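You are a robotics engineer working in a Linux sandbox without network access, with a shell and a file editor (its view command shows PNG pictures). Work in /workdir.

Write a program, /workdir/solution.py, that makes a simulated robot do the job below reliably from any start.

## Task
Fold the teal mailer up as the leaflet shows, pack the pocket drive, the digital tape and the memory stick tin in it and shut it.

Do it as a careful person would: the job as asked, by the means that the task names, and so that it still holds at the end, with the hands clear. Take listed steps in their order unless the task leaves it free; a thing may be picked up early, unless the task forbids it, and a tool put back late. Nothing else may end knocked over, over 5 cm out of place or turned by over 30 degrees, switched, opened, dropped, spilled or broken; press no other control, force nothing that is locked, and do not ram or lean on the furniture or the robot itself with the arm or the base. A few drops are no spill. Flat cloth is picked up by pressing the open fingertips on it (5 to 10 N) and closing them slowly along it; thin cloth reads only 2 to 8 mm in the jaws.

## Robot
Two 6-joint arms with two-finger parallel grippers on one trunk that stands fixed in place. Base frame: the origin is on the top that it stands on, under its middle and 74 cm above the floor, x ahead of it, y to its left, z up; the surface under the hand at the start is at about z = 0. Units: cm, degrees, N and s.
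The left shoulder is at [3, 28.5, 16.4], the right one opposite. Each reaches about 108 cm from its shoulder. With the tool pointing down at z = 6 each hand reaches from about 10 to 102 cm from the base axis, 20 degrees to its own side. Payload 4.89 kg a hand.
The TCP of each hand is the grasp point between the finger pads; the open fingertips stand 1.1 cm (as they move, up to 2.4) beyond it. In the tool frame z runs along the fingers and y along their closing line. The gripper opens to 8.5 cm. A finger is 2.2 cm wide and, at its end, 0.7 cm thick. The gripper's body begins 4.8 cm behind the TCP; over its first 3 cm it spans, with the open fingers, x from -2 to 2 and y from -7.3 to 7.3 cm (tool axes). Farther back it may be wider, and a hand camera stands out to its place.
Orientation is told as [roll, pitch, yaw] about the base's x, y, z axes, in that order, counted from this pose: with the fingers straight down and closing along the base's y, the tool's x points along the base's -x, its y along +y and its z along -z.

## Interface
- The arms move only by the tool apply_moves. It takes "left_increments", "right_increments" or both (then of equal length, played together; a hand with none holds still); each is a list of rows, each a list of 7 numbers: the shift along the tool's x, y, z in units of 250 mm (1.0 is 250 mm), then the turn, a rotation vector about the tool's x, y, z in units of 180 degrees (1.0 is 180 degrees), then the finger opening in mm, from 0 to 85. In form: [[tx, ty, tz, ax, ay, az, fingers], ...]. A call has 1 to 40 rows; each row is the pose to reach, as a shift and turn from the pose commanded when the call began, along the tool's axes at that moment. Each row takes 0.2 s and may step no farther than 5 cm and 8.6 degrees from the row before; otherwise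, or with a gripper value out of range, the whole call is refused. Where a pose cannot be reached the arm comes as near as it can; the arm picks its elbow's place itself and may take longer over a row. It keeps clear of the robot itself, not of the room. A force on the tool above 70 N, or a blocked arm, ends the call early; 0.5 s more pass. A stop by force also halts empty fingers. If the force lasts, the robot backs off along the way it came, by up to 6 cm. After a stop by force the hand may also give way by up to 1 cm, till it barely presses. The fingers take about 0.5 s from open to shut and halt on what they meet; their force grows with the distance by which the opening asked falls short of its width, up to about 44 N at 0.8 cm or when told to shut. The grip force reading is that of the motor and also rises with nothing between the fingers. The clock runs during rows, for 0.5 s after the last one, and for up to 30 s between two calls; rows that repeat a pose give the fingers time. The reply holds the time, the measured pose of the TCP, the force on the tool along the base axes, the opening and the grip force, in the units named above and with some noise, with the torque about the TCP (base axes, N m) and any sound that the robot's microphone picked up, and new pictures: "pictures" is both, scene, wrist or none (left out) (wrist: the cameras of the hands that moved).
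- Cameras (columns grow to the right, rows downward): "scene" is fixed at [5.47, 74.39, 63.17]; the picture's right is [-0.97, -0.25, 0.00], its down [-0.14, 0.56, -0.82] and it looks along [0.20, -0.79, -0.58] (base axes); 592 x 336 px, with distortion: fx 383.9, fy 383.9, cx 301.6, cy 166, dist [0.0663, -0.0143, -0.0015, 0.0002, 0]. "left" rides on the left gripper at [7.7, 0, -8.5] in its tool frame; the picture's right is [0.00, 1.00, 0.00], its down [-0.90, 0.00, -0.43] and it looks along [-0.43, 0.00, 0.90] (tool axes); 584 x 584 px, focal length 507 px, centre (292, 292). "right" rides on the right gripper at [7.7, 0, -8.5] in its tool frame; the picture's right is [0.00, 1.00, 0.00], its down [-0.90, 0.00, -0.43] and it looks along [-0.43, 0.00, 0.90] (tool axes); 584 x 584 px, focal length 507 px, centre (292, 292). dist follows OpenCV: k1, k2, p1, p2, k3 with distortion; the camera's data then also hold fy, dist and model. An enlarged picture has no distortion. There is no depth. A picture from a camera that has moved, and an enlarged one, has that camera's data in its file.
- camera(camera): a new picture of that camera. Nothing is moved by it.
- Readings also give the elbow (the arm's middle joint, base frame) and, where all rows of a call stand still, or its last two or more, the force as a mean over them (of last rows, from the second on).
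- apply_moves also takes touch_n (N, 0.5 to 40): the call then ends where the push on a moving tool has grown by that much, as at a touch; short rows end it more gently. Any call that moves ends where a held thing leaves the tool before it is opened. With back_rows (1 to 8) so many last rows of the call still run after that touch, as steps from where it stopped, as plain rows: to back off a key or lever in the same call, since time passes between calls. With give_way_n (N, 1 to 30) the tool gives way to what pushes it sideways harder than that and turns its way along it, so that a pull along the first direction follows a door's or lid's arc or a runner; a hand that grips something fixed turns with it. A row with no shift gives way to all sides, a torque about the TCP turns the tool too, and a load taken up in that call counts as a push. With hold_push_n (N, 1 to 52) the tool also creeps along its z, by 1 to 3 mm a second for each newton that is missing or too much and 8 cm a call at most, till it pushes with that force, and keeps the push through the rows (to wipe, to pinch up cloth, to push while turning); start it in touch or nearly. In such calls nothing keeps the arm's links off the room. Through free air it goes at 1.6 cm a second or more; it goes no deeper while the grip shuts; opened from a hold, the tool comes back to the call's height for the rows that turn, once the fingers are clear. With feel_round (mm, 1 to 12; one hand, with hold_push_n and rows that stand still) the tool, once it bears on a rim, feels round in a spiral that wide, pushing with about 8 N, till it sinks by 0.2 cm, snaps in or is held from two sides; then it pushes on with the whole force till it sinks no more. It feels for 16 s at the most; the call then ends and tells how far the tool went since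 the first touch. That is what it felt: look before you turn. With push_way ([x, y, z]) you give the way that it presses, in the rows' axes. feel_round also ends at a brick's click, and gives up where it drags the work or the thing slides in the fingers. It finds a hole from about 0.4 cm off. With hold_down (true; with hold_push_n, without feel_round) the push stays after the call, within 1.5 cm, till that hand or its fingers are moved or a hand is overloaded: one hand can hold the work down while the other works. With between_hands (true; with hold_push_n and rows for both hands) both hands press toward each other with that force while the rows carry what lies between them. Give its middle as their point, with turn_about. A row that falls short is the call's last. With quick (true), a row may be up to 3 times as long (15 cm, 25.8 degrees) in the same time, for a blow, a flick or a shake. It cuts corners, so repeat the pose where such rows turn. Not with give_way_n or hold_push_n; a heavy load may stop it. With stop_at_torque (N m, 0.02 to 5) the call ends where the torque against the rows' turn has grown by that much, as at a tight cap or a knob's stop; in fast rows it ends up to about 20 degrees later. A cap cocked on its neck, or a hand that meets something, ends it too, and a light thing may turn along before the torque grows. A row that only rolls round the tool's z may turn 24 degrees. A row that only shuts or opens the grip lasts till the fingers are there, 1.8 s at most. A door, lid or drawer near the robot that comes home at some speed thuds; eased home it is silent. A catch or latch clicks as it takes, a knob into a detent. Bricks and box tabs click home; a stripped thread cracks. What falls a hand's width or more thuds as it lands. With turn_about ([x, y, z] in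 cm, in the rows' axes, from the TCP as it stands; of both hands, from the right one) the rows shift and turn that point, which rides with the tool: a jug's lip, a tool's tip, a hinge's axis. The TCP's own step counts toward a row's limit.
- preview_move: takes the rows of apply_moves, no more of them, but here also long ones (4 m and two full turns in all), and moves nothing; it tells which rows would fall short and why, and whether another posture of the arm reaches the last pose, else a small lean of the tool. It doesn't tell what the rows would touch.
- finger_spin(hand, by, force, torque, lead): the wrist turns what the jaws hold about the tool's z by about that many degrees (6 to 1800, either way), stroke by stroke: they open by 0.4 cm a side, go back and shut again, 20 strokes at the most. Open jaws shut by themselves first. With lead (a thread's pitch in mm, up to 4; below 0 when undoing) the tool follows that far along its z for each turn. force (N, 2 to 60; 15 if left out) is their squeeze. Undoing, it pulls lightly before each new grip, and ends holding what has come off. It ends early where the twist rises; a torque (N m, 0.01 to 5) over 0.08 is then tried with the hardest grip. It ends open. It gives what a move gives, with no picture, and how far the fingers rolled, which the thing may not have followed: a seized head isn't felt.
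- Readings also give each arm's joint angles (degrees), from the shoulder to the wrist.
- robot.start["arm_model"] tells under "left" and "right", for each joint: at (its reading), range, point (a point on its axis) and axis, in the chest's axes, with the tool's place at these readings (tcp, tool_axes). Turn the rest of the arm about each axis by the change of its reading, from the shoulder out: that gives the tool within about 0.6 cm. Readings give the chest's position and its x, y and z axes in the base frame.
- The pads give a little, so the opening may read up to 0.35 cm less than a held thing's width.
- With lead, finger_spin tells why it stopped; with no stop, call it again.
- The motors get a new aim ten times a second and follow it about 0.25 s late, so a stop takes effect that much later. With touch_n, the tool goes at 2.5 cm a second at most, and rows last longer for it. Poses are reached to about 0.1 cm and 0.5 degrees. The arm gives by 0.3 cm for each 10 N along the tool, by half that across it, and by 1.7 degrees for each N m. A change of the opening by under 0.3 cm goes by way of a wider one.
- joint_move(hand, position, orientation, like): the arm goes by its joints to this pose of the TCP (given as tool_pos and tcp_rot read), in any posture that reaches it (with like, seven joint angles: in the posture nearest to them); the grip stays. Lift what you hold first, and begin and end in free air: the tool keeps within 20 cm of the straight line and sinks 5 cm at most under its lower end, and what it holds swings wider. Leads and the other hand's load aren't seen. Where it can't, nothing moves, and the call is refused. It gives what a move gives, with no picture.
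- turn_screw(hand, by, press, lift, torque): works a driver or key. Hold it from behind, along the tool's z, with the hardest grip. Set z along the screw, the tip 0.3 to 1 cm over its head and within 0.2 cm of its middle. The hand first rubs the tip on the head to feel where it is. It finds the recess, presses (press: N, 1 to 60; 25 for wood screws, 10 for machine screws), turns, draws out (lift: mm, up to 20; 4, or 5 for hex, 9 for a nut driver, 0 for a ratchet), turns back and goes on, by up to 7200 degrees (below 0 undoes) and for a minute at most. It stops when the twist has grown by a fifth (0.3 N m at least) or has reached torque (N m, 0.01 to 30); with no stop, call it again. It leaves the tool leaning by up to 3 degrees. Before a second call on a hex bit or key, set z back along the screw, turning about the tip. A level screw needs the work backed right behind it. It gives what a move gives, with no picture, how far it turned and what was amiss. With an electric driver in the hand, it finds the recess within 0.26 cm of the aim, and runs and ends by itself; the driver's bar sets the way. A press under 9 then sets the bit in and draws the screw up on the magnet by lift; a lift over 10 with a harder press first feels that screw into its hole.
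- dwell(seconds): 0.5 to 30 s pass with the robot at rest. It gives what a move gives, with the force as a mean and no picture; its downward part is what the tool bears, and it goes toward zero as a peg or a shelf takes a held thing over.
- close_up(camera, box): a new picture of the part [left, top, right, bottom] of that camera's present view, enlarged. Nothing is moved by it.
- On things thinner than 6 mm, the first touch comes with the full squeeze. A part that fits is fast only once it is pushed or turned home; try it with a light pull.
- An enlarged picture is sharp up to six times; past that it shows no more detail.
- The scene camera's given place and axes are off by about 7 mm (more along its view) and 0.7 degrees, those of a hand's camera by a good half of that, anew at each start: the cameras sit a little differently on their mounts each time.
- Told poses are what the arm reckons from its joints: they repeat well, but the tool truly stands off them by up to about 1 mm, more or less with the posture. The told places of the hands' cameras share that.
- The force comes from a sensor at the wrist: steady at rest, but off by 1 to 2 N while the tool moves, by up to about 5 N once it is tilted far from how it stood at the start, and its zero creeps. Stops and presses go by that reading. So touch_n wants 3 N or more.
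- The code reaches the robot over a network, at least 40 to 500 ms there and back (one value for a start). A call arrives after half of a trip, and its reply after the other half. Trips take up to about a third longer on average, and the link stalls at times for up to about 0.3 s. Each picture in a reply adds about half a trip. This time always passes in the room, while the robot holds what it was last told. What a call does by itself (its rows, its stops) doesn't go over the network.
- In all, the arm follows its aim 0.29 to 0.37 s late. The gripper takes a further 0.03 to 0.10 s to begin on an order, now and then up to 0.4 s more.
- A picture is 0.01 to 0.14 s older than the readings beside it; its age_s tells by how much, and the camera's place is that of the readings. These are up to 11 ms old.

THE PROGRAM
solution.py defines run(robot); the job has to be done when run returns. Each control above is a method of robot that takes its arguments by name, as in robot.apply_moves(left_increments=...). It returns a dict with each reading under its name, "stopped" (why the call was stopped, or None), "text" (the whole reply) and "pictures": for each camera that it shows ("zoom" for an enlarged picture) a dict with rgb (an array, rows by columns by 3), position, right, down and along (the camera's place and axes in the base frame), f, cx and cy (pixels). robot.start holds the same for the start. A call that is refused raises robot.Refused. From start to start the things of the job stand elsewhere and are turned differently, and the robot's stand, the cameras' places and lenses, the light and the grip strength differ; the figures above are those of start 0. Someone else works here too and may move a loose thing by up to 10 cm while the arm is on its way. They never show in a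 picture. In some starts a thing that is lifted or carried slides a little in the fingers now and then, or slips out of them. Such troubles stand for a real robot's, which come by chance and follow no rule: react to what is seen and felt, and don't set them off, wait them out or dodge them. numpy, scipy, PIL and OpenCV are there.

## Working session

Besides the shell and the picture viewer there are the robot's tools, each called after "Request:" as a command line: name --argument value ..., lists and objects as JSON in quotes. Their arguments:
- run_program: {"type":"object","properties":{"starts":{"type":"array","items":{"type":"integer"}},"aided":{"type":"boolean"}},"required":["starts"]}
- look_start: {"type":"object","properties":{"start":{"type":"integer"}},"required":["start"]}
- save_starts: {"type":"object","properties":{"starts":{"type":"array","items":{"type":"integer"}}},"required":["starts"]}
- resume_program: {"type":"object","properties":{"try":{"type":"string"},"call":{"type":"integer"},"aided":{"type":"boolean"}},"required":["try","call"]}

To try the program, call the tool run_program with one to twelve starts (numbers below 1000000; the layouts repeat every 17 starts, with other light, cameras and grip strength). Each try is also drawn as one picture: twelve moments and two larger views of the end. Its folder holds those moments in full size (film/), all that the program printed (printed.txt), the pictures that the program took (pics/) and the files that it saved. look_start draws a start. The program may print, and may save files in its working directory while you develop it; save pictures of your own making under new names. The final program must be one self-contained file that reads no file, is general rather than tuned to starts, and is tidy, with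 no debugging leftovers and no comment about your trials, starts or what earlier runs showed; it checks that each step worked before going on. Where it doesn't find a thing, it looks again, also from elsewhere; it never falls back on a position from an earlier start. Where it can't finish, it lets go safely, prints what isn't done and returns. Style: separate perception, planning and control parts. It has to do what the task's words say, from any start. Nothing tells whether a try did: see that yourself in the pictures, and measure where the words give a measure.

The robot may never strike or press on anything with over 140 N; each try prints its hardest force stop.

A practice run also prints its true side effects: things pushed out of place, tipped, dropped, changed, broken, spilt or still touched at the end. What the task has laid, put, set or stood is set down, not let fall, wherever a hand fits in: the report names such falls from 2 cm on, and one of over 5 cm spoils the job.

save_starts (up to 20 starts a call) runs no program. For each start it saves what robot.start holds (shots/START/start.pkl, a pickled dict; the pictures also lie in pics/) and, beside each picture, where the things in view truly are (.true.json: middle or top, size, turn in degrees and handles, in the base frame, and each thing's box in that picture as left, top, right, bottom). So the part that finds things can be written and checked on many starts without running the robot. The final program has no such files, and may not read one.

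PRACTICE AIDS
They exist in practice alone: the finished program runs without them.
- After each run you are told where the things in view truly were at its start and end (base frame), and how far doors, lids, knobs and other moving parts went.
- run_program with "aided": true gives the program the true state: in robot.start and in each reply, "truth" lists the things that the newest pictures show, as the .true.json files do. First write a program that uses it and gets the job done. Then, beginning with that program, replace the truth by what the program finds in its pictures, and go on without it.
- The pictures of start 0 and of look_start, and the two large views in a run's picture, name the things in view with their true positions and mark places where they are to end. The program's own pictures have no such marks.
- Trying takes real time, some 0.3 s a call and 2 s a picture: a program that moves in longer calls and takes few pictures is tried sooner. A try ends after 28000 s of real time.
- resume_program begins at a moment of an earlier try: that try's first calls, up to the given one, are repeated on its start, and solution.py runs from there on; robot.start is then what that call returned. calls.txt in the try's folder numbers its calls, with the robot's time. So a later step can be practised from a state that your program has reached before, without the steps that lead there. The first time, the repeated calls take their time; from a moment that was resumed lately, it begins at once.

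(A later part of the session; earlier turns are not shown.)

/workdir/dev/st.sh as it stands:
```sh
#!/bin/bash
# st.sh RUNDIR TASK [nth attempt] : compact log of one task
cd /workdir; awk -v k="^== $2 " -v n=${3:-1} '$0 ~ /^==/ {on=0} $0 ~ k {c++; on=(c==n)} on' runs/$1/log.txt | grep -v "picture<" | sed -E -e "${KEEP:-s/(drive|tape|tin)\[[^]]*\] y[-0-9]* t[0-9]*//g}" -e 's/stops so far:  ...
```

View /workdir/runs/041_start59/film.png

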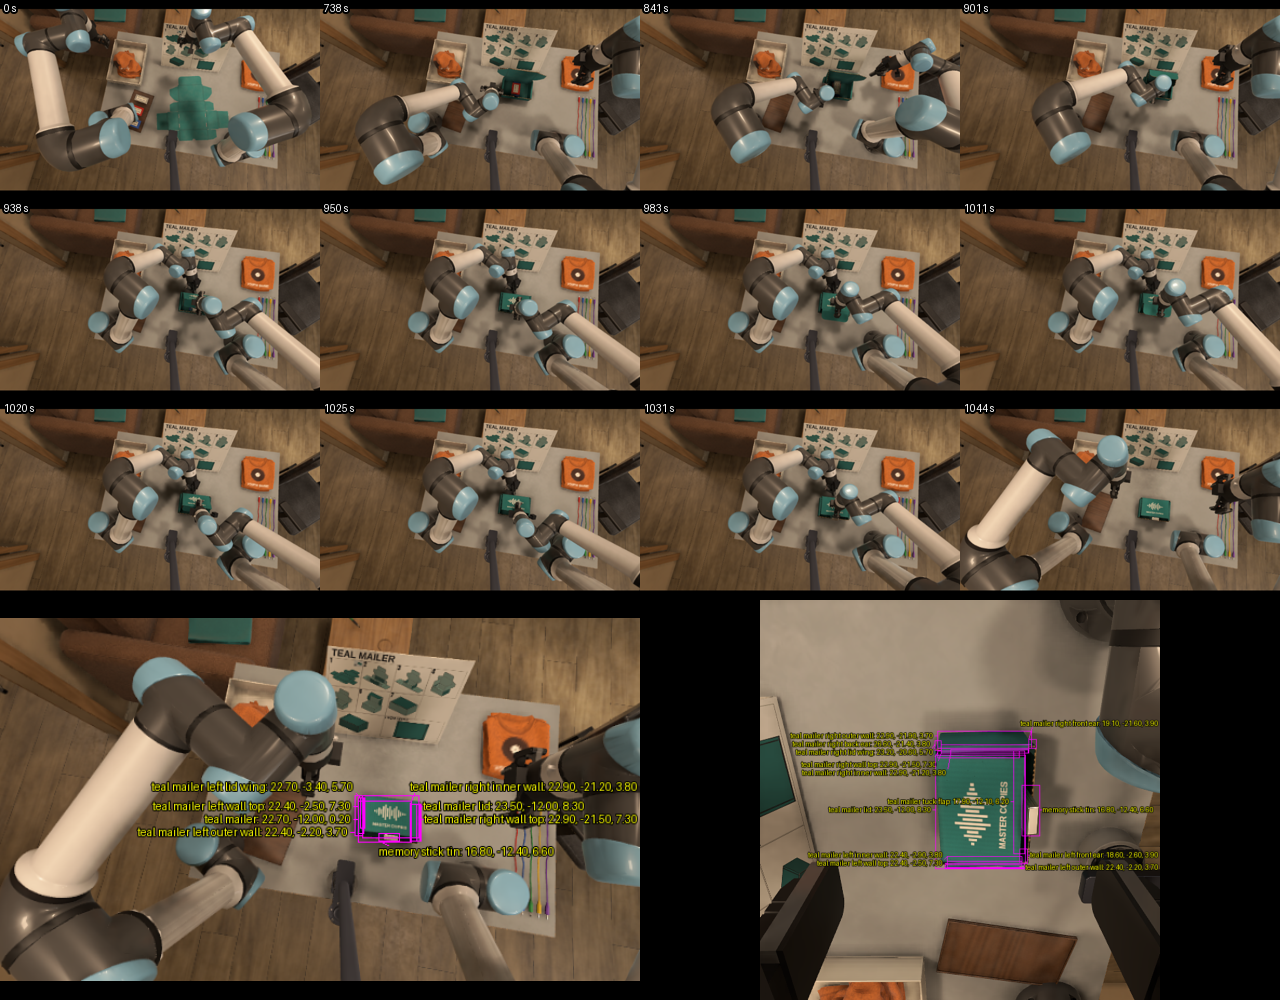

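```bash
cd /workdir && export W=210; KEEP='s/x/x/' dev/st.sh 041_start59 10; for t in 11 12 13 14; do KEEP='s/x/x/' dev/st.sh 041_start59 $t | grep -E "tin\[|LOOK|==" ; done; KEEP='s/x/x/' dev/st.sh 041_start59 14 | tail -22
```

```text
== 10 pack the memory stick tin call 267 t 743.6
 ROOM ['left', 'memory stick tin'] 6.0
268 travel L(-31.6 -13.1 13.27) g5.89 f(2 0 1) | 
269 hover_over L(-36.5 -12.1 6.78) g5.89 f(2 -1 1) | 
 ITEM memory stick tin (24.9 24.3 0.5) 349 err (-0.15 0.06) 0.3s
271 grip_item L(-36.7 -12.2 3.77) g5.89 f(1 0 1) | 
272 feel L(-36.6 -12.2 1.41) g5.89 f(1 0 1) | 
273 feel L(-36.6 -12.2 0.57) g5.89 f(1 -1 2) STOP11 force on the | tin[25.0, 24.2, 1.3] y-101
274 grip_item L(-36.7 -12.2 0.98) g4.51 f(1 0 1) | tin[24.9, 24.3, 1.4] y-101
275 carry L(-31.8 -13.3 10.48) g4.51 f(2 0 0) | tin[23.9, 19.4, 10.9] y-101
277 carry L(-0.1 0.3 10.53) g4.51 f(1 -2 -1) | tin[37.2, -12.0, 11.0] y-180
279 carry L(-0.1 1.2 7.91) g4.51 f(1 -1 0) | tin[38.2, -12.0, 8.3] y-180
280 feel L(-0.1 1.2 5.35) g4.51 f(2 -1 0) | tin[38.1, -12.0, 5.8] y-180
281 feel L(-0.1 1.2 3.89) g4.51 f(2 -1 2) STOP16 force on the | tin[38.2, -12.0, 4.4] y-180
282 set_item_down L(-16.8 -3.0 10.46) g5.89 f(1 -2 -1) | 
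283 travel L(-24.1 -0.1 42.00) g8.48 f(2 -2 0) R(15.9 -0.0 41.95) g8.51 f(1 0 0) | 
 LOOK (37.2 -12.1 -90) err (-0.02 -0.04) -0.3 ag 0.98 F=90 lfe=85 rfe=85 B=85 L=-0 T=27 lbe=83 rbe=84 ro=89 rt=91 ri=90 lo=90 lt=90 li=90 0.3s
 ITEM memory stick tin (38.2 -12.0 3.5) 91 err (0.03 0.03) 0.3s
== 11 fold the left wing call 285 t 791.3
288 hold_side R(9.5 -3.2 4.00) g0.96 f(1 0 0) | M[37.1, -12.2] y-90 ri=94 drive[37.9, -12.4, 1.1] y180 tape[37.7, -12.2, 2.7] y180 tin[38.1, -12.1, 4.4] y-180
290 fold_wing L(-4.7 4.1 12.93) f(0 -2 -1) | M[37.3, -12.3] y-91 L=-3 lw=160 drive[38.0, -12.4, 1.1] y179 tape[37.8, -12.3, 2.7] y179 tin[38.2, -12.2, 4.4] y180
 LOOK (37.3 -12.3 -91) err (-0.02 0.06) 0.1 ag 0.98 F=90 lfe=84 rfe=85 B=88 L=-0 T=26 lbe=83 rbe=85 ro=90 rt=91 ri=90 lo=90 lt=91 li=90 lw=93 0.6s
== 12 fold the right wing call 296 t 826.6
301 fold_wing R(4.7 4.2 12.99) f(2 -1 1) | M[37.3, -12.1] y-90 L=-3 rw=161 drive[38.0, -12.3, 1.1] y180 tape[37.9, -12.1, 2.7] y180 tin[38.3, -12.1, 4.4] y-180
304 fold_wing L(-15.5 -5.7 10.47) g2.75 f(1 -1 0) | lt=90 li=89 tin[38.2, -12.1, 4.4] y-180
 LOOK (37.3 -12.2 -90) err (0.00 0.02) 0.6 ag 0.99 F=90 lfe=85 rfe=85 B=88 L=0 T=26 lbe=84 rbe=85 ro=89 rt=91 ri=90 lo=89 lt=92 li=90 lw=93 rw=93 0.4s
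== 13 fold the tuck flap call 307 t 862.0
310 hold_side R(9.5 -3.2 3.99) g0.96 f(1 1 0) | M[37.3, -12.3] y-90 drive[38.0, -12.4, 1.1] y180 tape[37.8, -12.2, 2.7] y180 tin[38.2, -12.2, 4.4] y-180
 LOOK (37.3 -12.3 -90) err (0.01 -0.00) -0.3 ag 1.00 F=90 lfe=84 rfe=85 B=87 L=1 T=56 lbe=83 rbe=85 ro=89 rt=91 ri=90 lo=90 lt=90 li=90 lw=93 rw=93 0.3s
== 14 fold the lid call 317 t 891.3
320 take_handle L(-3.9 -6.2 1.39) g0.29 f(-1 -2 8) | M[37.6, -12.2] y-90 ri=95 drive[38.3, -12.5, 1.1] y180 tape[39.2, -13.5, 2.7] y169 tin[33.3, -12.4, 6.7] y170 t84
321 slide_by_handle L(-3.9 -6.2 1.37) g0.29 f(2 3 7) | M[27.0, -12.0] y-90 drive[27.8, -12.2, 1.1] y-180 tape[28.6, -13.2, 2.7] y169 tin[22.7, -12.2, 6.7] y171 t84
322 slide_by_handle L(-3.9 -6.4 10.92) g3.01 f(1 0 0) | L=0 drive[27.7, -12.2, 1.1] y-180 tape[28.5, -13.2, 2.7] y169 tin[22.0, -12.1, 6.6] y0 t93
 LOOK (27.0 -12.0 -90) err (-0.02 -0.03) 0.4 ag 0.94 F=90 lfe=85 rfe=85 B=87 L=1 T=56 lbe=84 rbe=85 ro=89 rt=90 ri=90 lo=90 lt=91 li=90 lw=93 rw=94 0.4s
328 shut_lid L(0.0 7.2 1.52) f(2 1 2) | M[26.8, -11.9] y-90 drive[27.6, -12.2, 1.1] y-180 tape[28.4, -13.1, 2.7] y169 tin[21.9, -12.1, 6.6] y0 t93
334 knead R(0.0 -0.7 13.50) g5.12 f(2 0 4) | B=91 L=30 T=113 tin[21.8, -12.1, 6.6] y0 t93
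335 knead R(-0.0 -1.3 12.36) g6.08 f(6 12 32) | M[26.8, -11.9] y-90 t1 L=34 T=116 drive[27.5, -12.2, 1.2] y-180 t1 tape[28.2, -13.2, 2.8] y170 t1 tin[21.8, -12.1, 6.6] y-10 t93
336 knead R(-0.0 -2.2 10.29) g5.52 f(3 -2 19) | M[26.7, -11.9] y-90 L=54 T=136 drive[27.3, -12.2, 1.1] y-180 tape[28.1, -13.2, 2.7] y170 tin[21.9, -12.2, 6.6] y-3 t92
337 knead R(-0.0 -2.6 9.91) g5.57 f(4 2 34) | L=59 T=150 tin[21.7, -12.2, 6.6] y-1 t94
338 knead R(-0.0 -3.2 8.85) g6.75 f(1 -3 10) | F=85 L=66 T=120 tin[21.3, -12.2, 6.6] y0 t100
339 knead lf(1 0 2) R(-0.0 -3.8 9.06) g6.56 f(0 -1 4) STOP2 held thing l | L=69 drive[27.4, -12.2, 1.1] y-180 tin[21.1, -12.2, 6.5] y0 t101
340 knead R(0.0 -3.9 8.80) g6.64 f(-2 -1 9) | L=71 T=118 tin[21.1, -12.2, 6.5] y1 t101
341 shut_lid lf(1 -1 2) R(-0.0 -3.8 8.30) g8.00 f(4 6 32) | M[26.4, -11.9] y-89 L=76 lt=88 drive[27.2, -12.1, 1.1] y-179 tape[27.9, -13.1, 2.7] y170 tin[20.7, -12.2, 6.5] y1 t104
342 wait lf(2 -1 1) rf(3 5 30) | drive[27.1, -12.1, 1.1] y-179 tin[20.7, -12.2, 6.5] y0 t105
343 shut_lid L(-12.8 11.1 4.51) f(1 -1 2) R(0.1 -2.9 11.59) g6.64 f(0 1 0) | L=52 T=111 lt=87 li=93 drive[27.1, -12.2, 1.1] y-179 tin[20.8, -12.2, 6.6] y0 t114
344 travel L(-23.9 1.1 41.97) g8.51 f(2 0 0) R(16.1 0.3 41.86) g8.51 | M[26.3, -11.9] y-89 L=43 T=82 tape[27.8, -13.1, 2.7] y170 tin[20.8, -12.2, 6.6] y1 t114
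 LOOK (26.4 -11.9 -89) err (0.05 0.08) -0.4 ag 0.99 F=84 lfe=83 rfe=84 B=91 L=43 T=83 lbe=85 rbe=85 ro=88 rt=90 ri=90 lo=87 lt=90 li=90 lw=94 rw=94 0.6s
 LOOK (26.4 -12.0 -89) err (0.09 0.05) -0.3 ag 0.99 F=84 lfe=83 rfe=84 B=91 L=43 T=83 lbe=84 rbe=85 ro=88 rt=90 ri=90 lo=86 lt=90 li=90 lw=94 rw=94 0.3s
326 travel L(-13.0 10.3 4.56) f(1 0 1) | 
328 shut_lid L(0.0 7.2 1.52) f(2 1 2) | M[26.8, -11.9] y-90 drive[27.6, -12.2, 1.1] y-180 tape[28.4, -13.1, 2.7] y169 tin[21.9, -12.1, 6.6] y0 t93
329 travel lf(1 0 2) R(-0.1 6.8 22.23) g6.91 f(0 2 0) | M[26.8, -12.0] y-90 drive[27.5, -12.2, 1.1] y-180 tape[28.4, -13.2, 2.7] y169
330 shut_lid lf(2 0 1) R(-0.1 4.7 18.89) g5.57 f(-1 1 1) | L=3 T=68
331 knead R(-0.1 4.4 18.10) g5.20 f(-1 0 2) | T=86
332 knead R(-0.0 4.0 17.11) g4.72 f(0 0 3) | M[26.8, -11.9] y-90 L=6 T=105 tape[28.4, -13.1, 2.7] y169
333 knead R(0.0 1.7 15.84) g4.88 f(0 0 3) | L=17 T=110 tape[28.3, -13.2, 2.7] y170
334 knead R(0.0 -0.7 13.50) g5.12 f(2 0 4) | B=91 L=30 T=113 tin[21.8, -12.1, 6.6] y0 t93
335 knead R(-0.0 -1.3 12.36) g6.08 f(6 12 32) | M[26.8, -11.9] y-90 t1 L=34 T=116 drive[27.5, -12.2, 1.2] y-180 t1 tape[28.2, -13.2, 2.8] y170 t1 tin[21.8, -12.1, 6.6] y-10 t93
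336 knead R(-0.0 -2.2 10.29) g5.52 f(3 -2 19) | M[26.7, -11.9] y-90 L=54 T=136 drive[27.3, -12.2, 1.1] y-180 tape[28.1, -13.2, 2.7] y170 tin[21.9, -12.2, 6.6] y-3 t92
337 knead R(-0.0 -2.6 9.91) g5.57 f(4 2 34) | L=59 T=150 tin[21.7, -12.2, 6.6] y-1 t94
338 knead R(-0.0 -3.2 8.85) g6.75 f(1 -3 10) | F=85 L=66 T=120 tin[21.3, -12.2, 6.6] y0 t100
339 knead lf(1 0 2) R(-0.0 -3.8 9.06) g6.56 f(0 -1 4) STOP2 held thing l | L=69 drive[27.4, -12.2, 1.1] y-180 tin[21.1, -12.2, 6.5] y0 t101
340 knead R(0.0 -3.9 8.80) g6.64 f(-2 -1 9) | L=71 T=118 tin[21.1, -12.2, 6.5] y1 t101
341 shut_lid lf(1 -1 2) R(-0.0 -3.8 8.30) g8.00 f(4 6 32) | M[26.4, -11.9] y-89 L=76 lt=88 drive[27.2, -12.1, 1.1] y-179 tape[27.9, -13.1, 2.7] y170 tin[20.7, -12.2, 6.5] y1 t104
342 wait lf(2 -1 1) rf(3 5 30) | drive[27.1, -12.1, 1.1] y-179 tin[20.7, -12.2, 6.5] y0 t105
343 shut_lid L(-12.8 11.1 4.51) f(1 -1 2) R(0.1 -2.9 11.59) g6.64 f(0 1 0) | L=52 T=111 lt=87 li=93 drive[27.1, -12.2, 1.1] y-179 tin[20.8, -12.2, 6.6] y0 t114
344 travel L(-23.9 1.1 41.97) g8.51 f(2 0 0) R(16.1 0.3 41.86) g8.51 | M[26.3, -11.9] y-89 L=43 T=82 tape[27.8, -13.1, 2.7] y170 tin[20.8, -12.2, 6.6] y1 t114
 LOOK (26.4 -11.9 -89) err (0.05 0.08) -0.4 ag 0.99 F=84 lfe=83 rfe=84 B=91 L=43 T=83 lbe=85 rbe=85 ro=88 rt=90 ri=90 lo=87 lt=90 li=90 lw=94 rw=94 0.6s
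 PRINT Trying to fold the lid: the crease "lid" stands at 43 degrees, not 96.
347 travel L(-23.9 0.6 41.96) g8.51 f(1 0 1) R(16.1 -0.2 41.97) g8.51 | 
 LOOK (26.4 -12.0 -89) err (0.09 0.05) -0.3 ag 0.99 F=84 lfe=83 rfe=84 B=91 L=43 T=83 lbe=84 rbe=85 ro=88 rt=90 ri=90 lo=86 lt=90 li=90 lw=94 rw=94 0.3s
```

```bash
cd /workdir && for d in runs/041_* runs/040_*; do echo -n "${d#runs/} "; grep LOOK $d/log.txt | tail -1 | sed -E 's/ [lr][fb]e=[0-9]*//g; s/LOOK \([^)]*\)//'; done; export W=190; dev/st.sh 041_start59 6 | tail -22; dev/st.sh 041_start59 6 2| tail -22
```

```text
041_start149     err (0.05 0.10) -0.8 ag 1.00 F=90 B=90 L=101 T=86 ro=90 rt=91 ri=90 lo=89 lt=91 li=90 lw=94 rw=94 0.4s
041_start34     err (-0.07 0.02) -0.5 ag 1.00 F=90 B=90 L=102 T=86 ro=89 rt=91 ri=90 lo=90 lt=91 li=90 lw=94 rw=94 0.4s
041_start35     err (-0.03 -0.05) -0.1 ag 1.00 F=90 B=90 L=102 T=86 ro=90 rt=91 ri=90 lo=90 lt=90 li=90 lw=94 rw=94 0.3s
041_start36     err (0.02 0.03) -0.7 ag 1.00 F=90 B=90 L=102 T=86 ro=90 rt=90 ri=90 lo=89 lt=90 li=90 lw=94 rw=94 0.4s
041_start37     err (0.04 0.11) -0.0 ag 1.00 F=90 B=90 L=102 T=86 ro=90 rt=90 ri=90 lo=90 lt=90 li=90 lw=94 rw=94 0.5s
041_start40     err (-0.10 0.03) 0.2 ag 1.00 F=90 B=90 L=102 T=86 ro=90 rt=91 ri=90 lo=90 lt=90 li=90 lw=94 rw=94 0.5s
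041_start41     err (0.01 -0.05) 0.1 ag 1.00 F=90 B=90 L=102 T=86 ro=89 rt=91 ri=90 lo=89 lt=91 li=90 lw=94 rw=94 0.3s
041_start44     err (0.06 0.07) -0.3 ag 1.00 F=90 B=90 L=103 T=86 ro=90 rt=90 ri=90 lo=88 lt=91 li=90 lw=94 rw=94 0.5s
041_start50     err (0.16 0.06) -0.6 ag 1.00 F=90 B=90 L=102 T=86 ro=90 rt=91 ri=90 lo=90 lt=90 li=90 lw=94 rw=94 0.5s
041_start55     err (-0.04 -0.01) 0.3 ag 1.00 F=90 B=90 L=102 T=86 ro=89 rt=90 ri=90 lo=90 lt=90 li=90 lw=94 rw=94 0.4s
041_start56     err (-0.07 0.07) -0.5 ag 1.00 F=90 B=90 L=102 T=86 ro=89 rt=91 ri=90 lo=90 lt=90 li=90 lw=94 rw=94 0.8s
041_start59     err (0.06 -0.01) -0.2 ag 0.98 F=85 B=84 L=101 T=86 ro=89 rt=90 ri=90 lo=89 lt=90 li=90 lw=94 rw=94 1.0s
040_start132     err (-0.16 -0.03) -0.6 ag 0.83 F=90 B=88 L=-1 T=24 ro=31 rt=52 ri=52 0.3s
040_start28     err (0.01 0.05) 0.2 ag 1.00 F=90 B=90 L=103 T=86 ro=89 rt=91 ri=90 lo=90 lt=90 li=90 lw=94 rw=94 0.6s
040_start29     err (-0.07 0.04) 0.2 ag 1.00 F=90 B=90 L=98 T=86 ro=89 rt=90 ri=90 lo=90 lt=91 li=90 lw=94 rw=94 0.6s
040_start31     err (-0.05 0.03) -0.1 ag 1.00 F=90 B=90 L=102 T=86 ro=90 rt=90 ri=90 lo=89 lt=92 li=90 lw=94 rw=94 0.6s
040_start32     err (0.06 0.05) 0.1 ag 1.00 F=90 B=90 L=102 T=86 ro=89 rt=92 ri=90 lo=89 lt=90 li=90 lw=94 rw=94 0.6s
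040_start33     err (-0.06 0.09) -0.5 ag 1.00 F=90 B=90 L=102 T=86 ro=89 rt=91 ri=90 lo=90 lt=90 li=90 lw=94 rw=94 0.5s
040_start38     err (-0.04 -0.01) -0.6 ag 1.00 F=86 B=91 L=54 T=53 ro=89 rt=90 ri=90 lo=90 lt=90 li=90 lw=94 rw=94 0.6s
040_start39     err (0.12 0.09) -0.5 ag 1.00 F=89 B=88 L=94 T=86 ro=90 rt=89 ri=90 lo=89 lt=91 li=90 lw=94 rw=94 0.6s
040_start42     err (0.11 -0.02) -0.5 ag 1.00 F=90 B=89 L=102 T=86 ro=90 rt=91 ri=90 lo=90 lt=90 li=90 lw=94 rw=94 0.5s
040_start43     err (-0.01 0.11) -1.1 ag 0.97 F=90 B=90 L=-1 T=24 ro=90 rt=90 ri=90 lo=90 lt=91 li=90 lw=102 0.4s
145 travel lf(-4 -7 31) R(26.5 -0.8 6.07) f(0 0 1) | 
146 lift_edge lf(-4 -8 31) R(26.6 -0.9 0.27) | 
147 feel lf(-4 -7 31) R(26.5 -0.9 0.01) f(0 0 1) STOP9 force on the | 
148 feel lf(-3 -7 31) R(25.6 -0.9 0.03) f(1 0 0) STOP14 force on the | M[39.1, 0.0] y-92
149 lift_edge lf(-7 -6 30) R(21.2 -0.9 6.56) f(6 -2 13) | M[39.1, 0.1] y-92 rt=3 ri=67
150 roll_side lf(-6 -5 30) R(9.2 -1.0 9.19) g6.64 f(1 1 2) | B=86 rbe=89 ro=88 rt=10 ri=61
151 knead lf(-6 -5 30) R(9.1 -0.9 7.22) g7.07 f(0 1 2) | rt=12 ri=81
152 knead lf(-6 -4 29) R(9.0 -0.9 5.93) g6.59 f(0 0 3) | ri=99
153 knead lf(0 -1 2) R(8.6 -0.9 6.16) g4.24 f(-2 0 2) STOP2 force on the | M[39.1, 0.0] y-92 rfe=88 ro=84 rt=8 ri=109
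 PRINT Trying to fold the right side wall: a hand met something hard.
154 knead R(8.6 -0.9 6.17) g4.24 f(-1 0 2) | 
155 knead R(8.6 -0.9 7.17) g6.05 f(1 1 1) | ri=93
156 knead R(8.6 -0.9 7.17) g6.05 f(1 1 1) | 
157 knead R(8.7 -0.9 10.61) g6.05 | rbe=84 ro=54 rt=1 ri=66
158 knead R(11.6 -3.9 11.66) g6.05 | ro=46 ri=60
159 knead L(-6.4 -0.6 0.26) f(0 0 1) | 
160 knead L(-6.5 -0.6 6.01) f(1 -1 -1) | 
161 knead L(-6.5 -0.6 6.01) f(1 -1 -1) | 
162 knead L(-6.5 -0.6 10.66) f(1 -1 0) | 
163 knead L(-9.5 -3.5 11.67) f(1 0 -1) | 
164 travel L(-20.0 -0.7 41.98) g8.51 f(1 0 -1) R(20.0 0.6 41.96) g8.51 | 
 LOOK (39.2 0.0 -92) err (-0.05 0.07) -0.2 ag 0.93 F=80 lfe=86 rfe=84 B=86 L=-0 T=27 lbe=83 rbe=82 ro=44 rt=48 ri=47 0.3s
170 press_down L(-6.4 -0.7 0.23) f(-3 -7 30) | 
172 travel lf(-3 -7 29) R(26.3 -1.0 6.10) f(1 0 0) | M[39.2, 0.0] y-92
173 roll_side lf(-3 -6 29) R(8.4 -1.0 6.82) g6.69 f(1 0 1) | rfe=90 rbe=90 ro=90 rt=6 ri=90
174 knead lf(-3 -6 29) R(8.9 -1.0 5.97) g6.59 f(0 0 1) | ro=85 ri=104
175 knead lf(-2 -6 29) R(8.0 -0.9 5.88) g4.45 f(-3 -4 13) | rfe=99 ro=88 rt=4 ri=112
176 knead lf(-1 -6 29) R(8.1 -0.9 5.56) g3.87 f(-5 -5 33) | F=82 ro=90 rt=-2 ri=123
177 knead lf(-2 -6 29) R(8.9 -0.9 3.62) g2.40 f(-2 0 0) STOP2 held thing l | rfe=90 rt=31 ri=127
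178 knead lf(-2 -6 29) R(9.0 -0.9 3.57) g2.03 f(2 -1 7) | rt=35
179 knead lf(-2 -5 29) R(9.5 -0.9 3.10) g0.99 f(6 -1 9) | rt=54 ri=124
180 knead lf(-1 -6 28) R(9.4 -0.2 2.48) g1.41 f(-2 -2 2) | rt=52 ri=122
181 knead lf(-1 -5 29) R(9.5 -0.1 1.40) g1.41 f(-2 0 2) | rt=54
182 grip lf(-1 -5 29) R(9.5 -0.1 1.33) g0.91 f(3 0 1) | rt=59
183 knead lf(-1 -5 28) R(9.6 -0.0 0.98) g0.91 f(9 -4 27) | rt=63 ri=117
184 press_down lf(-1 -5 28) R(9.5 -0.0 0.81) g0.91 f(7 -7 41) | rt=76 ri=104
185 knead lf(-1 -5 30) R(9.5 -0.0 0.77) g0.91 f(2 7 0) heard: click, click | M[39.2, -0.1] y-93 F=84 rt=80 ri=100
186 grip lf(-1 -5 30) R(9.5 -0.0 0.84) g1.36 f(0 0 2) | 
187 knead lf(-1 -5 29) R(9.2 -0.1 0.71) g1.36 f(7 -2 20) | 
188 press_down lf(-1 -5 29) R(9.2 -0.1 0.63) g1.41 f(7 -5 37) | rt=88 ri=91
189 roll_side lf(-1 -5 30) R(15.5 -5.1 10.77) g2.75 | 
190 roll_side L(-15.5 -2.6 8.90) f(1 0 1) | M[39.2, 0.0] y-93
191 travel L(-20.0 -1.0 41.95) g8.48 f(1 0 0) R(19.9 1.1 41.97) g8.51 | 
 LOOK (39.1 0.0 -93) err (0.00 -0.07) 0.2 ag 0.98 F=85 lfe=85 rfe=83 B=85 L=-0 T=27 lbe=83 rbe=83 ro=89 rt=91 ri=90 0.5s
```

```bash
cd /workdir && export W=170; dev/st.sh 041_start59 5 | tail -9; dev/st.sh 041_start59 6 | head -12; for d in runs/041_*; do echo "== ${d#runs/}"; for t in 6 7; do dev/st.sh ${d#runs/} $t | grep -A6 -m1 " roll_side" | sed -E 's/[lr]f\([^)]*\)//; s/M\[[^]]*\] y[-0-9]*//; s/^[0-9]* [a-z_]* //; s/STOP[0-9] held thing l/H/; s/[LR]\(([-0-9.]*) [-0-9.]* ([0-9.]*)\)/\1,\2/' | tr -s ' ' | tr '\n' ';' | cut -c1-330; echo; done; done
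```

```text
130 travel lf(-3 -7 29) R(6.4 2.9 2.45) f(2 -2 1) | B=84 rbe=145
131 wait lf(-3 -7 28) rf(2 -1 1) | 
132 fold_ears lf(-3 -7 29) R(19.4 4.7 10.54) f(2 0 1) | B=90
133 fold_ears lf(1 -2 29) R(6.3 -3.7 2.40) f(1 1 1) | M[39.1, 0.0] y-92 F=80 B=88 rfe=155 rbe=84
134 wait lf(1 -2 29) | 
135 fold_ears lf(1 -1 30) R(10.8 -12.2 10.17) | rfe=90
136 fold_ears L(-15.8 -1.9 9.67) f(1 -1 0) | M[39.0, 0.0] y-92
137 travel L(-20.1 -1.5 42.07) g8.51 f(1 -1 -1) R(19.9 0.1 42.00) g8.51 | T=28
 LOOK (39.0 -0.0 -92) err (0.01 0.03) -0.1 ag 0.98 F=80 lfe=85 rfe=85 B=88 L=0 T=27 lbe=83 rbe=82 0.5s
== 6 fold the right side wall call 139 t 420.1
 ROOM ['right'] 2.0
140 travel L(-6.4 -0.7 8.98) | 
142 press_on L(-6.4 -0.6 0.62) f(1 0 0) | 
143 press_down L(-6.4 -0.6 0.23) f(-4 -8 31) | 
145 travel lf(-4 -7 31) R(26.5 -0.8 6.07) f(0 0 1) | 
146 lift_edge lf(-4 -8 31) R(26.6 -0.9 0.27) | 
147 feel lf(-4 -7 31) R(26.5 -0.9 0.01) f(0 0 1) STOP9 force on the | 
148 feel lf(-3 -7 31) R(25.6 -0.9 0.03) f(1 0 0) STOP14 force on the | M[39.1, 0.0] y-92
149 lift_edge lf(-7 -6 30) R(21.2 -0.9 6.56) f(6 -2 13) | M[39.1, 0.1] y-92 rt=3 ri=67
150 roll_side lf(-6 -5 30) R(9.2 -1.0 9.19) g6.64 f(1 1 2) | B=86 rbe=89 ro=88 rt=10 ri=61
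151 knead lf(-6 -5 30) R(9.1 -0.9 7.22) g7.07 f(0 1 2) | rt=12 ri=81
== 041_start149
 9.3,9.19 g6.60 f(0 -1 2) | B=85 rfe=89 rbe=89 ro=85 rt=11 ri=65; 9.2,7.24 g7.12 f(0 0 3) | ri=84; 9.1,5.91 g6.52 f(0 -1 3) | ri=102; 8.4,5.39 g4.16 f(1 1 3) | ro=86 ri=116; 8.6,4.26 g3.00 f(0 0 3) | ro=89 rt=9 ri=135; 9.0,3.65 g2.36 f(-2 0 1) H | rt=25 ri=133; 8.9,3.57 g2.12 H | rt=28;

-9.2,9.12 g6.60 f(-2 0 1) | lfe=90 lbe=90 lo=90 lt=11 li=55;-9.2,7.22 g7.12 f(0 0 2) | lo=88 li=79;-9.0,5.90 g6.52 f(0 0 2) | li=98;-8.4,5.36 g4.12 f(0 0 2) | li=116;-8.5,4.20 g3.04 f(0 0 2) | lt=9 li=135;-8.9,3.60 g2.04 f(0 0 -1) H | lo=90 lt=28 li=133;-9.0,3.69 g2.08 f(2 1 6) | lt=25 li=134;

== 041_start34
 9.1,9.18 g6.63 f(1 0 1) | B=86 rbe=90 ro=90 rt=10 ri=58; 9.0,7.26 g7.08 f(0 0 2) | ro=88 rt=12 ri=80; 8.9,5.92 g6.60 f(0 1 3) | ri=98; 8.2,5.34 g4.20 f(0 0 2) | rt=10 ri=114; 8.5,4.16 g3.00 f(1 0 1) | ro=90 rt=8 ri=136; 8.9,3.70 g2.13 f(2 -1 10) | rt=28 ri=131; 9.3,3.04 g1.32 f(0 0 7) | rt=50 ri=124;

-9.2,9.20 g6.63 f(-1 1 2) | lfe=90 lbe=90 lo=90 lt=11 li=55;-9.2,7.32 g7.08 f(1 0 2) | lo=88 li=79;-9.0,5.94 g6.60 f(0 0 2) | li=97;-8.4,5.47 g4.20 f(0 0 2) | li=113 ri=94;-8.6,4.24 g2.97 f(1 0 2) | lt=9 li=136;-9.0,3.65 g1.83 f(1 0 2) H | lo=90 lt=31 li=132;-9.0,3.43 g2.16 f(3 0 4) | lt=28 li=134;

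== 041_start35
 9.2,9.20 g6.59 f(0 -1 2) | B=84 rfe=90 rbe=90 ro=90 rt=9 ri=57; 9.2,7.30 g7.12 f(-1 2 2) | ro=87 rt=12 ri=80; 8.9,5.94 g6.59 f(0 2 2) | ri=97; 8.3,5.34 g4.24 f(0 0 2) | rt=10 ri=113; 8.5,4.30 g3.04 f(-1 1 3) | ro=90 ri=133; 8.9,3.57 g2.16 f(-1 0 8) | rt=30 ri=129; 9.4,3.09 g1.28 f(-2 0 8) | rt=51 ri=123;

-9.2,9.15 g6.56 f(-2 0 2) | lfe=90 lbe=90 lo=90 lt=12 li=55;-9.1,7.23 g7.07 f(1 -1 2) | lo=88 li=80;-9.1,5.89 g6.59 f(0 -1 3) | li=98;-8.3,5.38 g4.19 f(0 0 2) | lo=86 lt=10 li=115;-8.5,4.19 g3.04 f(0 0 2) | lo=89 li=134;-8.8,3.46 g2.11 f(0 -1 0) H | lt=28 li=132;-8.9,3.44 g2.11 f(2 -2 4) | ;

== 041_start36
 9.3,9.16 g6.64 f(1 -1 1) | B=85 rfe=90 rbe=90 ro=90 rt=13; 9.3,7.22 g7.07 f(-1 0 2) | ro=89 ri=79; 9.1,5.94 g6.56 f(0 0 2) | ri=97; 8.4,5.38 g4.21 f(0 0 2) | rt=11 ri=115; 8.7,4.20 g2.89 f(0 0 2) | rt=9 ri=137; 8.9,3.57 g2.32 f(-2 0 2) H | rt=28 ri=131; 8.9,3.47 g2.08 f(-4 -1 4) | ro=90 rt=30;

-9.2,9.20 g6.59 f(-2 0 1) | lfe=90 lbe=90 lo=90 lt=10 li=56;-9.2,7.32 g7.13 f(0 0 1) | lo=88 lt=12 li=79;-9.1,5.96 g6.56 f(0 -1 2) | li=98;-8.4,5.41 g4.16 f(-1 -1 2) | li=113;-8.6,4.30 g3.08 f(0 -1 3) | lt=10 li=134;-8.9,3.59 g2.13 f(0 -2 0) H | lo=90 lt=26;-8.9,3.50 g2.13 f(1 -4 6) | ;

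== 041_start37
 9.3,9.22 g6.60 f(1 -1 0) | B=85 rfe=89 rbe=89 ro=86 rt=10 ri=63; 9.2,7.28 g7.12 f(0 -1 1) | rt=12 ri=82; 9.0,6.02 g6.53 f(0 -1 2) | ri=99; 8.3,5.53 g4.47 f(0 -1 1) H | rt=9 ri=114; 8.3,5.34 g4.21 f(1 0 2) | ri=117; 8.6,4.14 g2.91 f(-1 0 2) | ro=90 ri=137; 9.1,3.55 g2.08 f(-2 -1 -1) H | rt=34 ri=129;

-9.2,9.16 g6.60 f(-1 0 1) | lbe=90 lo=90 lt=11 li=56;-9.1,7.30 g7.12 f(1 0 1) | lo=88 li=79;-9.0,5.94 g6.53 f(1 1 1) | li=99;-8.3,5.39 g4.24 f(0 0 2) | lt=10 li=115;-8.5,4.24 g3.04 f(1 0 2) | lo=89 li=135;-9.0,3.73 g2.08 f(2 -1 1) H | lt=29 li=132;-9.0,3.46 g2.13 f(3 0 4) | ;

== 041_start40
 9.2,9.25 g6.59 f(0 -1 2) | B=83 rfe=89 rbe=89 ro=87 rt=10 ri=61; 9.1,7.32 g7.09 f(0 0 2) | rt=12 ri=80; 9.0,5.98 g6.52 f(0 -1 2) | ri=98; 8.2,5.65 g4.25 f(0 0 1) H | B=85 rt=9 ri=112; 8.3,5.38 g4.25 f(0 -2 2) | ri=115; 8.5,4.26 g3.02 f(0 -1 3) | ro=90 ri=134; 8.9,3.58 g2.16 f(-1 0 0) H | rt=27 ri=132;

-9.2,9.13 g6.59 f(-2 0 2) | lbe=90 lo=90 lt=12 li=55;-9.2,7.21 g7.09 f(0 0 2) | lo=89 li=79;-9.0,5.90 g6.59 f(-1 0 3) | li=98;-8.4,5.34 g4.25 f(-1 -1 2) | lo=87 lt=10 li=116;-8.6,4.12 g3.02 f(0 0 3) | lo=90 li=136;-8.8,3.47 g2.16 f(0 -1 0) H | lt=27 li=133;-8.9,3.46 g2.12 f(2 -2 3) | ;

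== 041_start41
 9.3,9.13 g6.60 f(0 -1 2) | B=85 rfe=89 rbe=89 ro=88 rt=10 ri=62; 9.1,7.21 g7.05 f(0 0 2) | rt=12 ri=82; 9.0,5.90 g6.55 f(0 -1 2) | ri=99; 8.3,5.32 g4.15 f(1 0 1) | rt=10 ri=116; 8.5,4.20 g3.08 f(-2 2 2) | ri=134; 8.9,3.56 g2.00 f(-1 1 -3) H | ro=90 rt=30 ri=132; 8.9,3.58 g2.08 f(-3 0 4) | rt=28;

-9.3,9.29 g6.60 f(-2 1 2) | lfe=90 lbe=90 lo=90 lt=11 li=54;-9.2,7.41 g7.12 f(-1 1 2) | lo=88 lt=12 li=77;-9.2,6.00 g6.55 f(-1 2 2) | li=97;-8.4,5.53 g4.15 f(0 2 2) | li=112;-8.6,4.29 g3.08 f(0 1 2) | lt=10 li=134;-8.9,3.50 g2.20 f(1 1 1) H | lo=90 lt=24;-9.0,3.45 g2.12 f(3 -1 3) | ;

== 041_start44
 9.1,9.16 g6.59 f(1 0 2) | B=86 rbe=89 ro=88 rt=10 ri=62; 9.0,7.24 g7.13 f(0 0 3) | rt=12 ri=81; 8.9,5.90 g6.52 f(0 0 3) | ri=99; 8.2,5.34 g4.00 f(0 0 2) | rt=10 ri=115; 8.5,4.17 g3.02 f(0 0 4) | rfe=90 ro=90 ri=135; 8.9,3.55 g2.09 f(-2 1 -1) H | rt=30 ri=131; 9.0,3.51 g2.05 f(-1 -2 5) | ;

-9.2,9.26 g6.59 f(-2 0 0) | lfe=90 lbe=90 lo=90 lt=11 li=54;-9.1,7.39 g7.13 f(0 0 2) | lo=88 li=78;-9.0,5.99 g6.52 f(0 0 2) | li=98 rt=90;-8.4,5.53 g4.03 f(0 0 2) | lt=10 li=114;-8.6,4.33 g3.10 f(1 -1 2) | li=134;-8.9,3.80 g2.02 f(3 -1 8) | lo=90 lt=26 ri=91;-9.4,3.38 g1.19 f(4 -1 11) | lt=50 li=125;

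== 041_start50
 9.3,9.17 g6.69 f(0 0 1) | B=85 rfe=89 rbe=89 ro=88 rt=10 ri=61; 9.3,7.27 g7.08 f(0 1 2) | rt=12 ri=81; 9.1,5.90 g6.60 f(0 1 2) | ri=99; 8.4,5.31 g4.23 f(1 0 2) | ro=86 rt=10 ri=116; 8.7,4.18 g3.12 f(-2 0 1) | ro=89 ri=136; 8.9,3.44 g2.07 f(-3 0 -1) H | rt=29 ri=132; 9.0,3.42 g2.07 f(-6 2 1) | ;

-9.3,9.25 g6.57 f(-1 0 1) | lbe=90 lo=90 li=54;-9.3,7.35 g7.08 f(1 0 2) | lo=88 lt=12 li=77;-9.1,6.06 g6.60 f(1 0 1) | li=96;-8.4,5.42 g4.23 f(0 0 2) | lo=86 lt=10 li=114;-8.6,4.31 g3.09 f(2 -1 1) | lo=89 lt=8 li=134;-9.1,3.66 g1.92 f(4 0 7) | lt=30 li=132;-9.4,2.85 g1.23 f(3 0 1) H | lt=52 li=123;

== 041_start55
 9.2,9.24 g6.63 f(1 0 2) | B=86 rbe=90 ro=89 rt=9 ri=59; 9.2,7.33 g7.10 f(1 0 2) | ro=87 rt=12 ri=80; 9.1,5.99 g6.60 f(0 0 2) | ri=98; 8.3,5.46 g4.19 f(1 0 3) | F=84 rt=10 ri=114; 8.5,4.33 g2.87 f(1 -1 3) | ro=90 ri=136; 8.8,3.58 g2.11 f(-1 0 0) H | rfe=90 rt=28 ri=132; 8.9,3.43 g2.11 f(-2 1 3) | rt=30;

-9.3,9.26 g6.63 f(-1 0 1) | lbe=90 lo=90 lt=11 li=54;-9.2,7.33 g7.10 f(0 0 2) | lo=88 li=79;-9.1,6.03 g6.60 f(0 -1 2) | li=97;-8.3,5.47 g4.19 f(0 0 2) | li=114;-8.6,4.35 g3.14 f(1 0 2) | li=133;-8.9,3.60 g2.15 f(2 0 0) H | lo=90 lt=24;-9.0,3.58 g2.08 f(3 0 5) | ;

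== 041_start56
 9.1,9.28 g6.66 f(0 0 2) | B=85 rfe=90 rbe=90 ro=90 rt=9 ri=58; 9.1,7.35 g7.07 f(0 1 2) | ro=88 rt=12 ri=79; 8.9,6.01 g6.59 f(0 0 2) | ri=97; 8.2,5.43 g4.19 f(0 1 2) | rt=10 ri=114; 8.4,4.79 g3.07 f(2 -1 -2) H | ro=90 rt=8 ri=130; 8.4,4.42 g3.04 f(1 0 3) | ri=133; 8.9,3.78 g2.21 f(0 1 10) | rt=24;

-9.3,9.22 g6.66 f(-1 0 1) | lbe=90 lo=90 lt=11 li=55;-9.2,7.29 g7.07 f(1 -1 2) | lo=88 li=80;-9.0,6.00 g6.59 f(0 -1 1) | li=97;-8.3,5.45 g4.19 f(0 -1 1) | li=114;-8.6,4.28 g2.88 f(1 -1 2) | lfe=91 lo=90 lt=9 li=136;-8.9,3.70 g2.11 f(1 -1 -1) H | lt=26 li=133;-8.8,3.55 g2.08 f(2 -1 4) | ;

== 041_start59
 9.2,9.19 g6.64 f(1 1 2) | B=86 rbe=89 ro=88 rt=10 ri=61; 9.1,7.22 g7.07 f(0 1 2) | rt=12 ri=81; 9.0,5.93 g6.59 f(0 0 3) | ri=99; 8.6,6.16 g4.24 f(-2 0 2) STOP2 force on the | rfe=88 ro=84 rt=8 ri=109; PRINT Trying to fold the right side wall: a hand met something hard.;8.6,6.17 g4.24 f(-1 0 2) | ;8.6,7.17 g6.05 f(1 1 1) | ri=93

-9.2,9.13 g6.64 f(0 -1 3) | lbe=90 lo=90 lt=12 li=54;-9.1,7.28 g7.07 f(1 -1 2) | lo=88 li=78;-9.0,5.93 g6.59 f(1 -1 3) | li=98;-8.3,5.35 g4.19 f(1 -1 3) | li=113;-8.6,4.21 g2.91 f(0 -1 3) | lt=9 li=136;-8.9,3.57 g2.08 f(2 -1 8) | lfe=90 lo=90 lt=27 li=133;-9.4,3.13 g1.25 f(4 -1 10) | lt=48 li=126;
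```

```bash
cd /workdir && cat dev/tr.py; for d in runs/041_* runs/040_*; do echo -n "${d#runs/} "; for t in 1 2 3 4 5; do echo -n " [$t]"; W=300 dev/st.sh ${d#runs/} $t | grep -v LOOK | grep -oE " (F|[lr]fe)=[-0-9]*" | grep -E "F=|fe=1[0-9][0-9]" | tr -d '\n'; done;  W=300 dev/st.sh ${d#runs/} 5 | grep LOOK | tail -1 | grep -oE " [FB]=[0-9]*" | tr -d '\n' | sed 's/^/ seen/'; echo; done
```

```text
"""parsed logs: rows with the running truth"""
import re,glob,numpy as np
def rows(d):
    T={}; task=''; out=[]
    for l in open(d+'/log.txt'):
        if l.startswith('=='): task=' '.join(l.split(' call')[0].split()[2:])
        if not l[0].isdigit() or '|' not in l: continue
        a,b=l.rsplit('|',1); T={**T,**{k:float(v) for k,v in re.findall(r'(\w+)=(-?\d+)',b)}}
        m=re.search(r'M\[(.*?)\] y(-?\d+) t(\d+)',b)
        if m: T['M']=[float(x) for x in m.group(1).split(',')]+[float(m.group(2)),float(m.group(3))]
        H={h:([float(x) for x in p.split()],float(g),[float(x) for x in f.split()]) for h,p,g,f in re.findall(r'([LR])\((.*?)\) g([-\d.]+) f\((.*?)\)',a)}
        out.append(dict(n=int(a.split()[0]),fn=a.split()[1],task=task,T=T,H=H,line=a))
    return out
def runs(r): return [(d.split('start')[-1],rows(d)) for d in sorted(glob.glob(f'/workdir/runs/{r}_*'))]
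041_start149  [1] F=77 F=149 F=155 F=90 [2] F=92 F=90 [3] F=85 [4] lfe=149 F=83 [5] F=90 F=86 rfe=149 seen F=86 B=88
041_start34  [1] F=75 F=149 F=155 F=90 [2] F=92 F=90 [3] F=82 [4] F=85 lfe=149 F=84 [5] F=90 F=85 rfe=153 F=83 seen F=83 B=89
041_start35  [1] F=8 F=64 F=145 F=149 F=86 [2] F=90 F=86 F=90 F=86 [3] F=89 F=86 F=83 [4] F=80 lfe=153 [5] F=90 F=86 F=81 rfe=152 F=82 seen F=83 B=87
041_start36  [1] F=77 F=148 F=155 F=90 [2] F=91 F=90 [3] F=82 [4] F=90 F=84 lfe=152 [5] rfe=150 seen F=85 B=89
041_start37  [1] F=74 F=148 F=154 F=89 [2] [3] F=82 [4] lfe=156 F=80 [5] F=90 F=84 rfe=150 seen F=85 B=89
041_start40  [1] F=77 F=149 F=155 F=89 [2] F=91 F=89 [3] F=87 [4] F=82 lfe=155 [5] F=90 F=84 rfe=151 seen F=86 B=87
041_start41  [1] F=73 F=148 F=154 F=89 [2] F=91 F=89 [3] F=81 [4] F=84 lfe=150 [5] F=90 F=85 rfe=148 seen F=86 B=89
041_start44  [1] F=10 F=71 F=149 F=155 F=89 [2] F=91 F=89 [3] F=81 [4] F=85 lfe=149 F=83 [5] F=90 F=84 rfe=154 seen F=85 B=88
041_start50  [1] F=72 F=148 F=153 F=89 [2] F=90 F=88 [3] F=80 [4] lfe=156 [5] F=90 F=84 rfe=149 seen F=86 B=89
041_start55  [1] F=73 F=148 F=153 F=89 [2] F=90 F=89 F=90 F=88 [3] F=82 [4] lfe=155 F=80 [5] F=90 F=83 rfe=152 seen F=84 B=88
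041_start56  [1] F=9 F=68 F=148 F=153 F=88 [2] F=90 F=88 [3] F=90 F=88 F=82 [4] F=79 lfe=160 [5] F=90 F=83 rfe=150 F=84 seen F=85 B=89
041_start59  [1] F=7 F=63 F=146 F=149 F=87 [2] F=90 F=87 F=90 F=87 [3] F=90 F=87 F=82 [4] F=78 lfe=161 [5] F=90 F=87 F=80 rfe=155 seen F=80 B=88
040_start132  [1] F=77 F=150 F=157 F=91 [2] [3] F=87 [4] lfe=148 F=84 [5] F=90 F=85 rfe=151 seen F=85 B=88
040_start28  [1] F=14 F=68 F=148 F=153 F=88 [2] F=90 F=88 F=90 F=88 [3] F=90 F=88 F=84 [4] lfe=150 F=82 [5] F=90 F=89 F=82 rfe=154 seen F=82 B=87
040_start29  [1] F=8 F=7 [2] F=90 F=82 F=90 F=81 [3] F=90 F=82 F=77 [4] lfe=147 [5] F=90 F=82 F=78 rfe=152 F=82 seen F=83 B=90
040_start31  [1] F=75 F=148 F=153 F=89 [2] F=91 F=89 [3] F=82 [4] F=85 lfe=149 F=82 [5] F=90 F=83 rfe=153 seen F=84 B=89
040_start32  [1] F=19 F=68 F=148 F=155 F=89 [2] [3] F=82 [4] lfe=158 F=80 [5] F=90 F=83 rfe=152 seen F=85 B=87
040_start33  [1] F=72 F=148 F=154 F=90 [2] [3] F=84 [4] F=81 lfe=156 [5] F=90 F=84 rfe=152 seen F=84 B=87
040_start38  [1] F=74 F=149 F=155 F=89 [2] F=91 F=89 [3] F=83 [4] lfe=153 [5] F=90 F=83 rfe=153 seen F=83 B=88
040_start39  [1] F=8 [2] F=90 F=88 F=90 F=88 [3] F=90 F=88 F=78 [4] F=82 lfe=152 [5] F=90 F=89 F=83 rfe=151 seen F=84 B=87
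040_start42  [1] F=8 [2] F=91 F=89 [3] F=80 [4] lfe=157 [5] F=90 F=84 rfe=151 seen F=85 B=88
040_start43  [1] F=72 F=148 F=154 F=89 [2] F=90 F=89 [3] F=90 F=84 [4] lfe=149 F=82 [5] F=90 F=83 rfe=153 seen F=83 B=87
```

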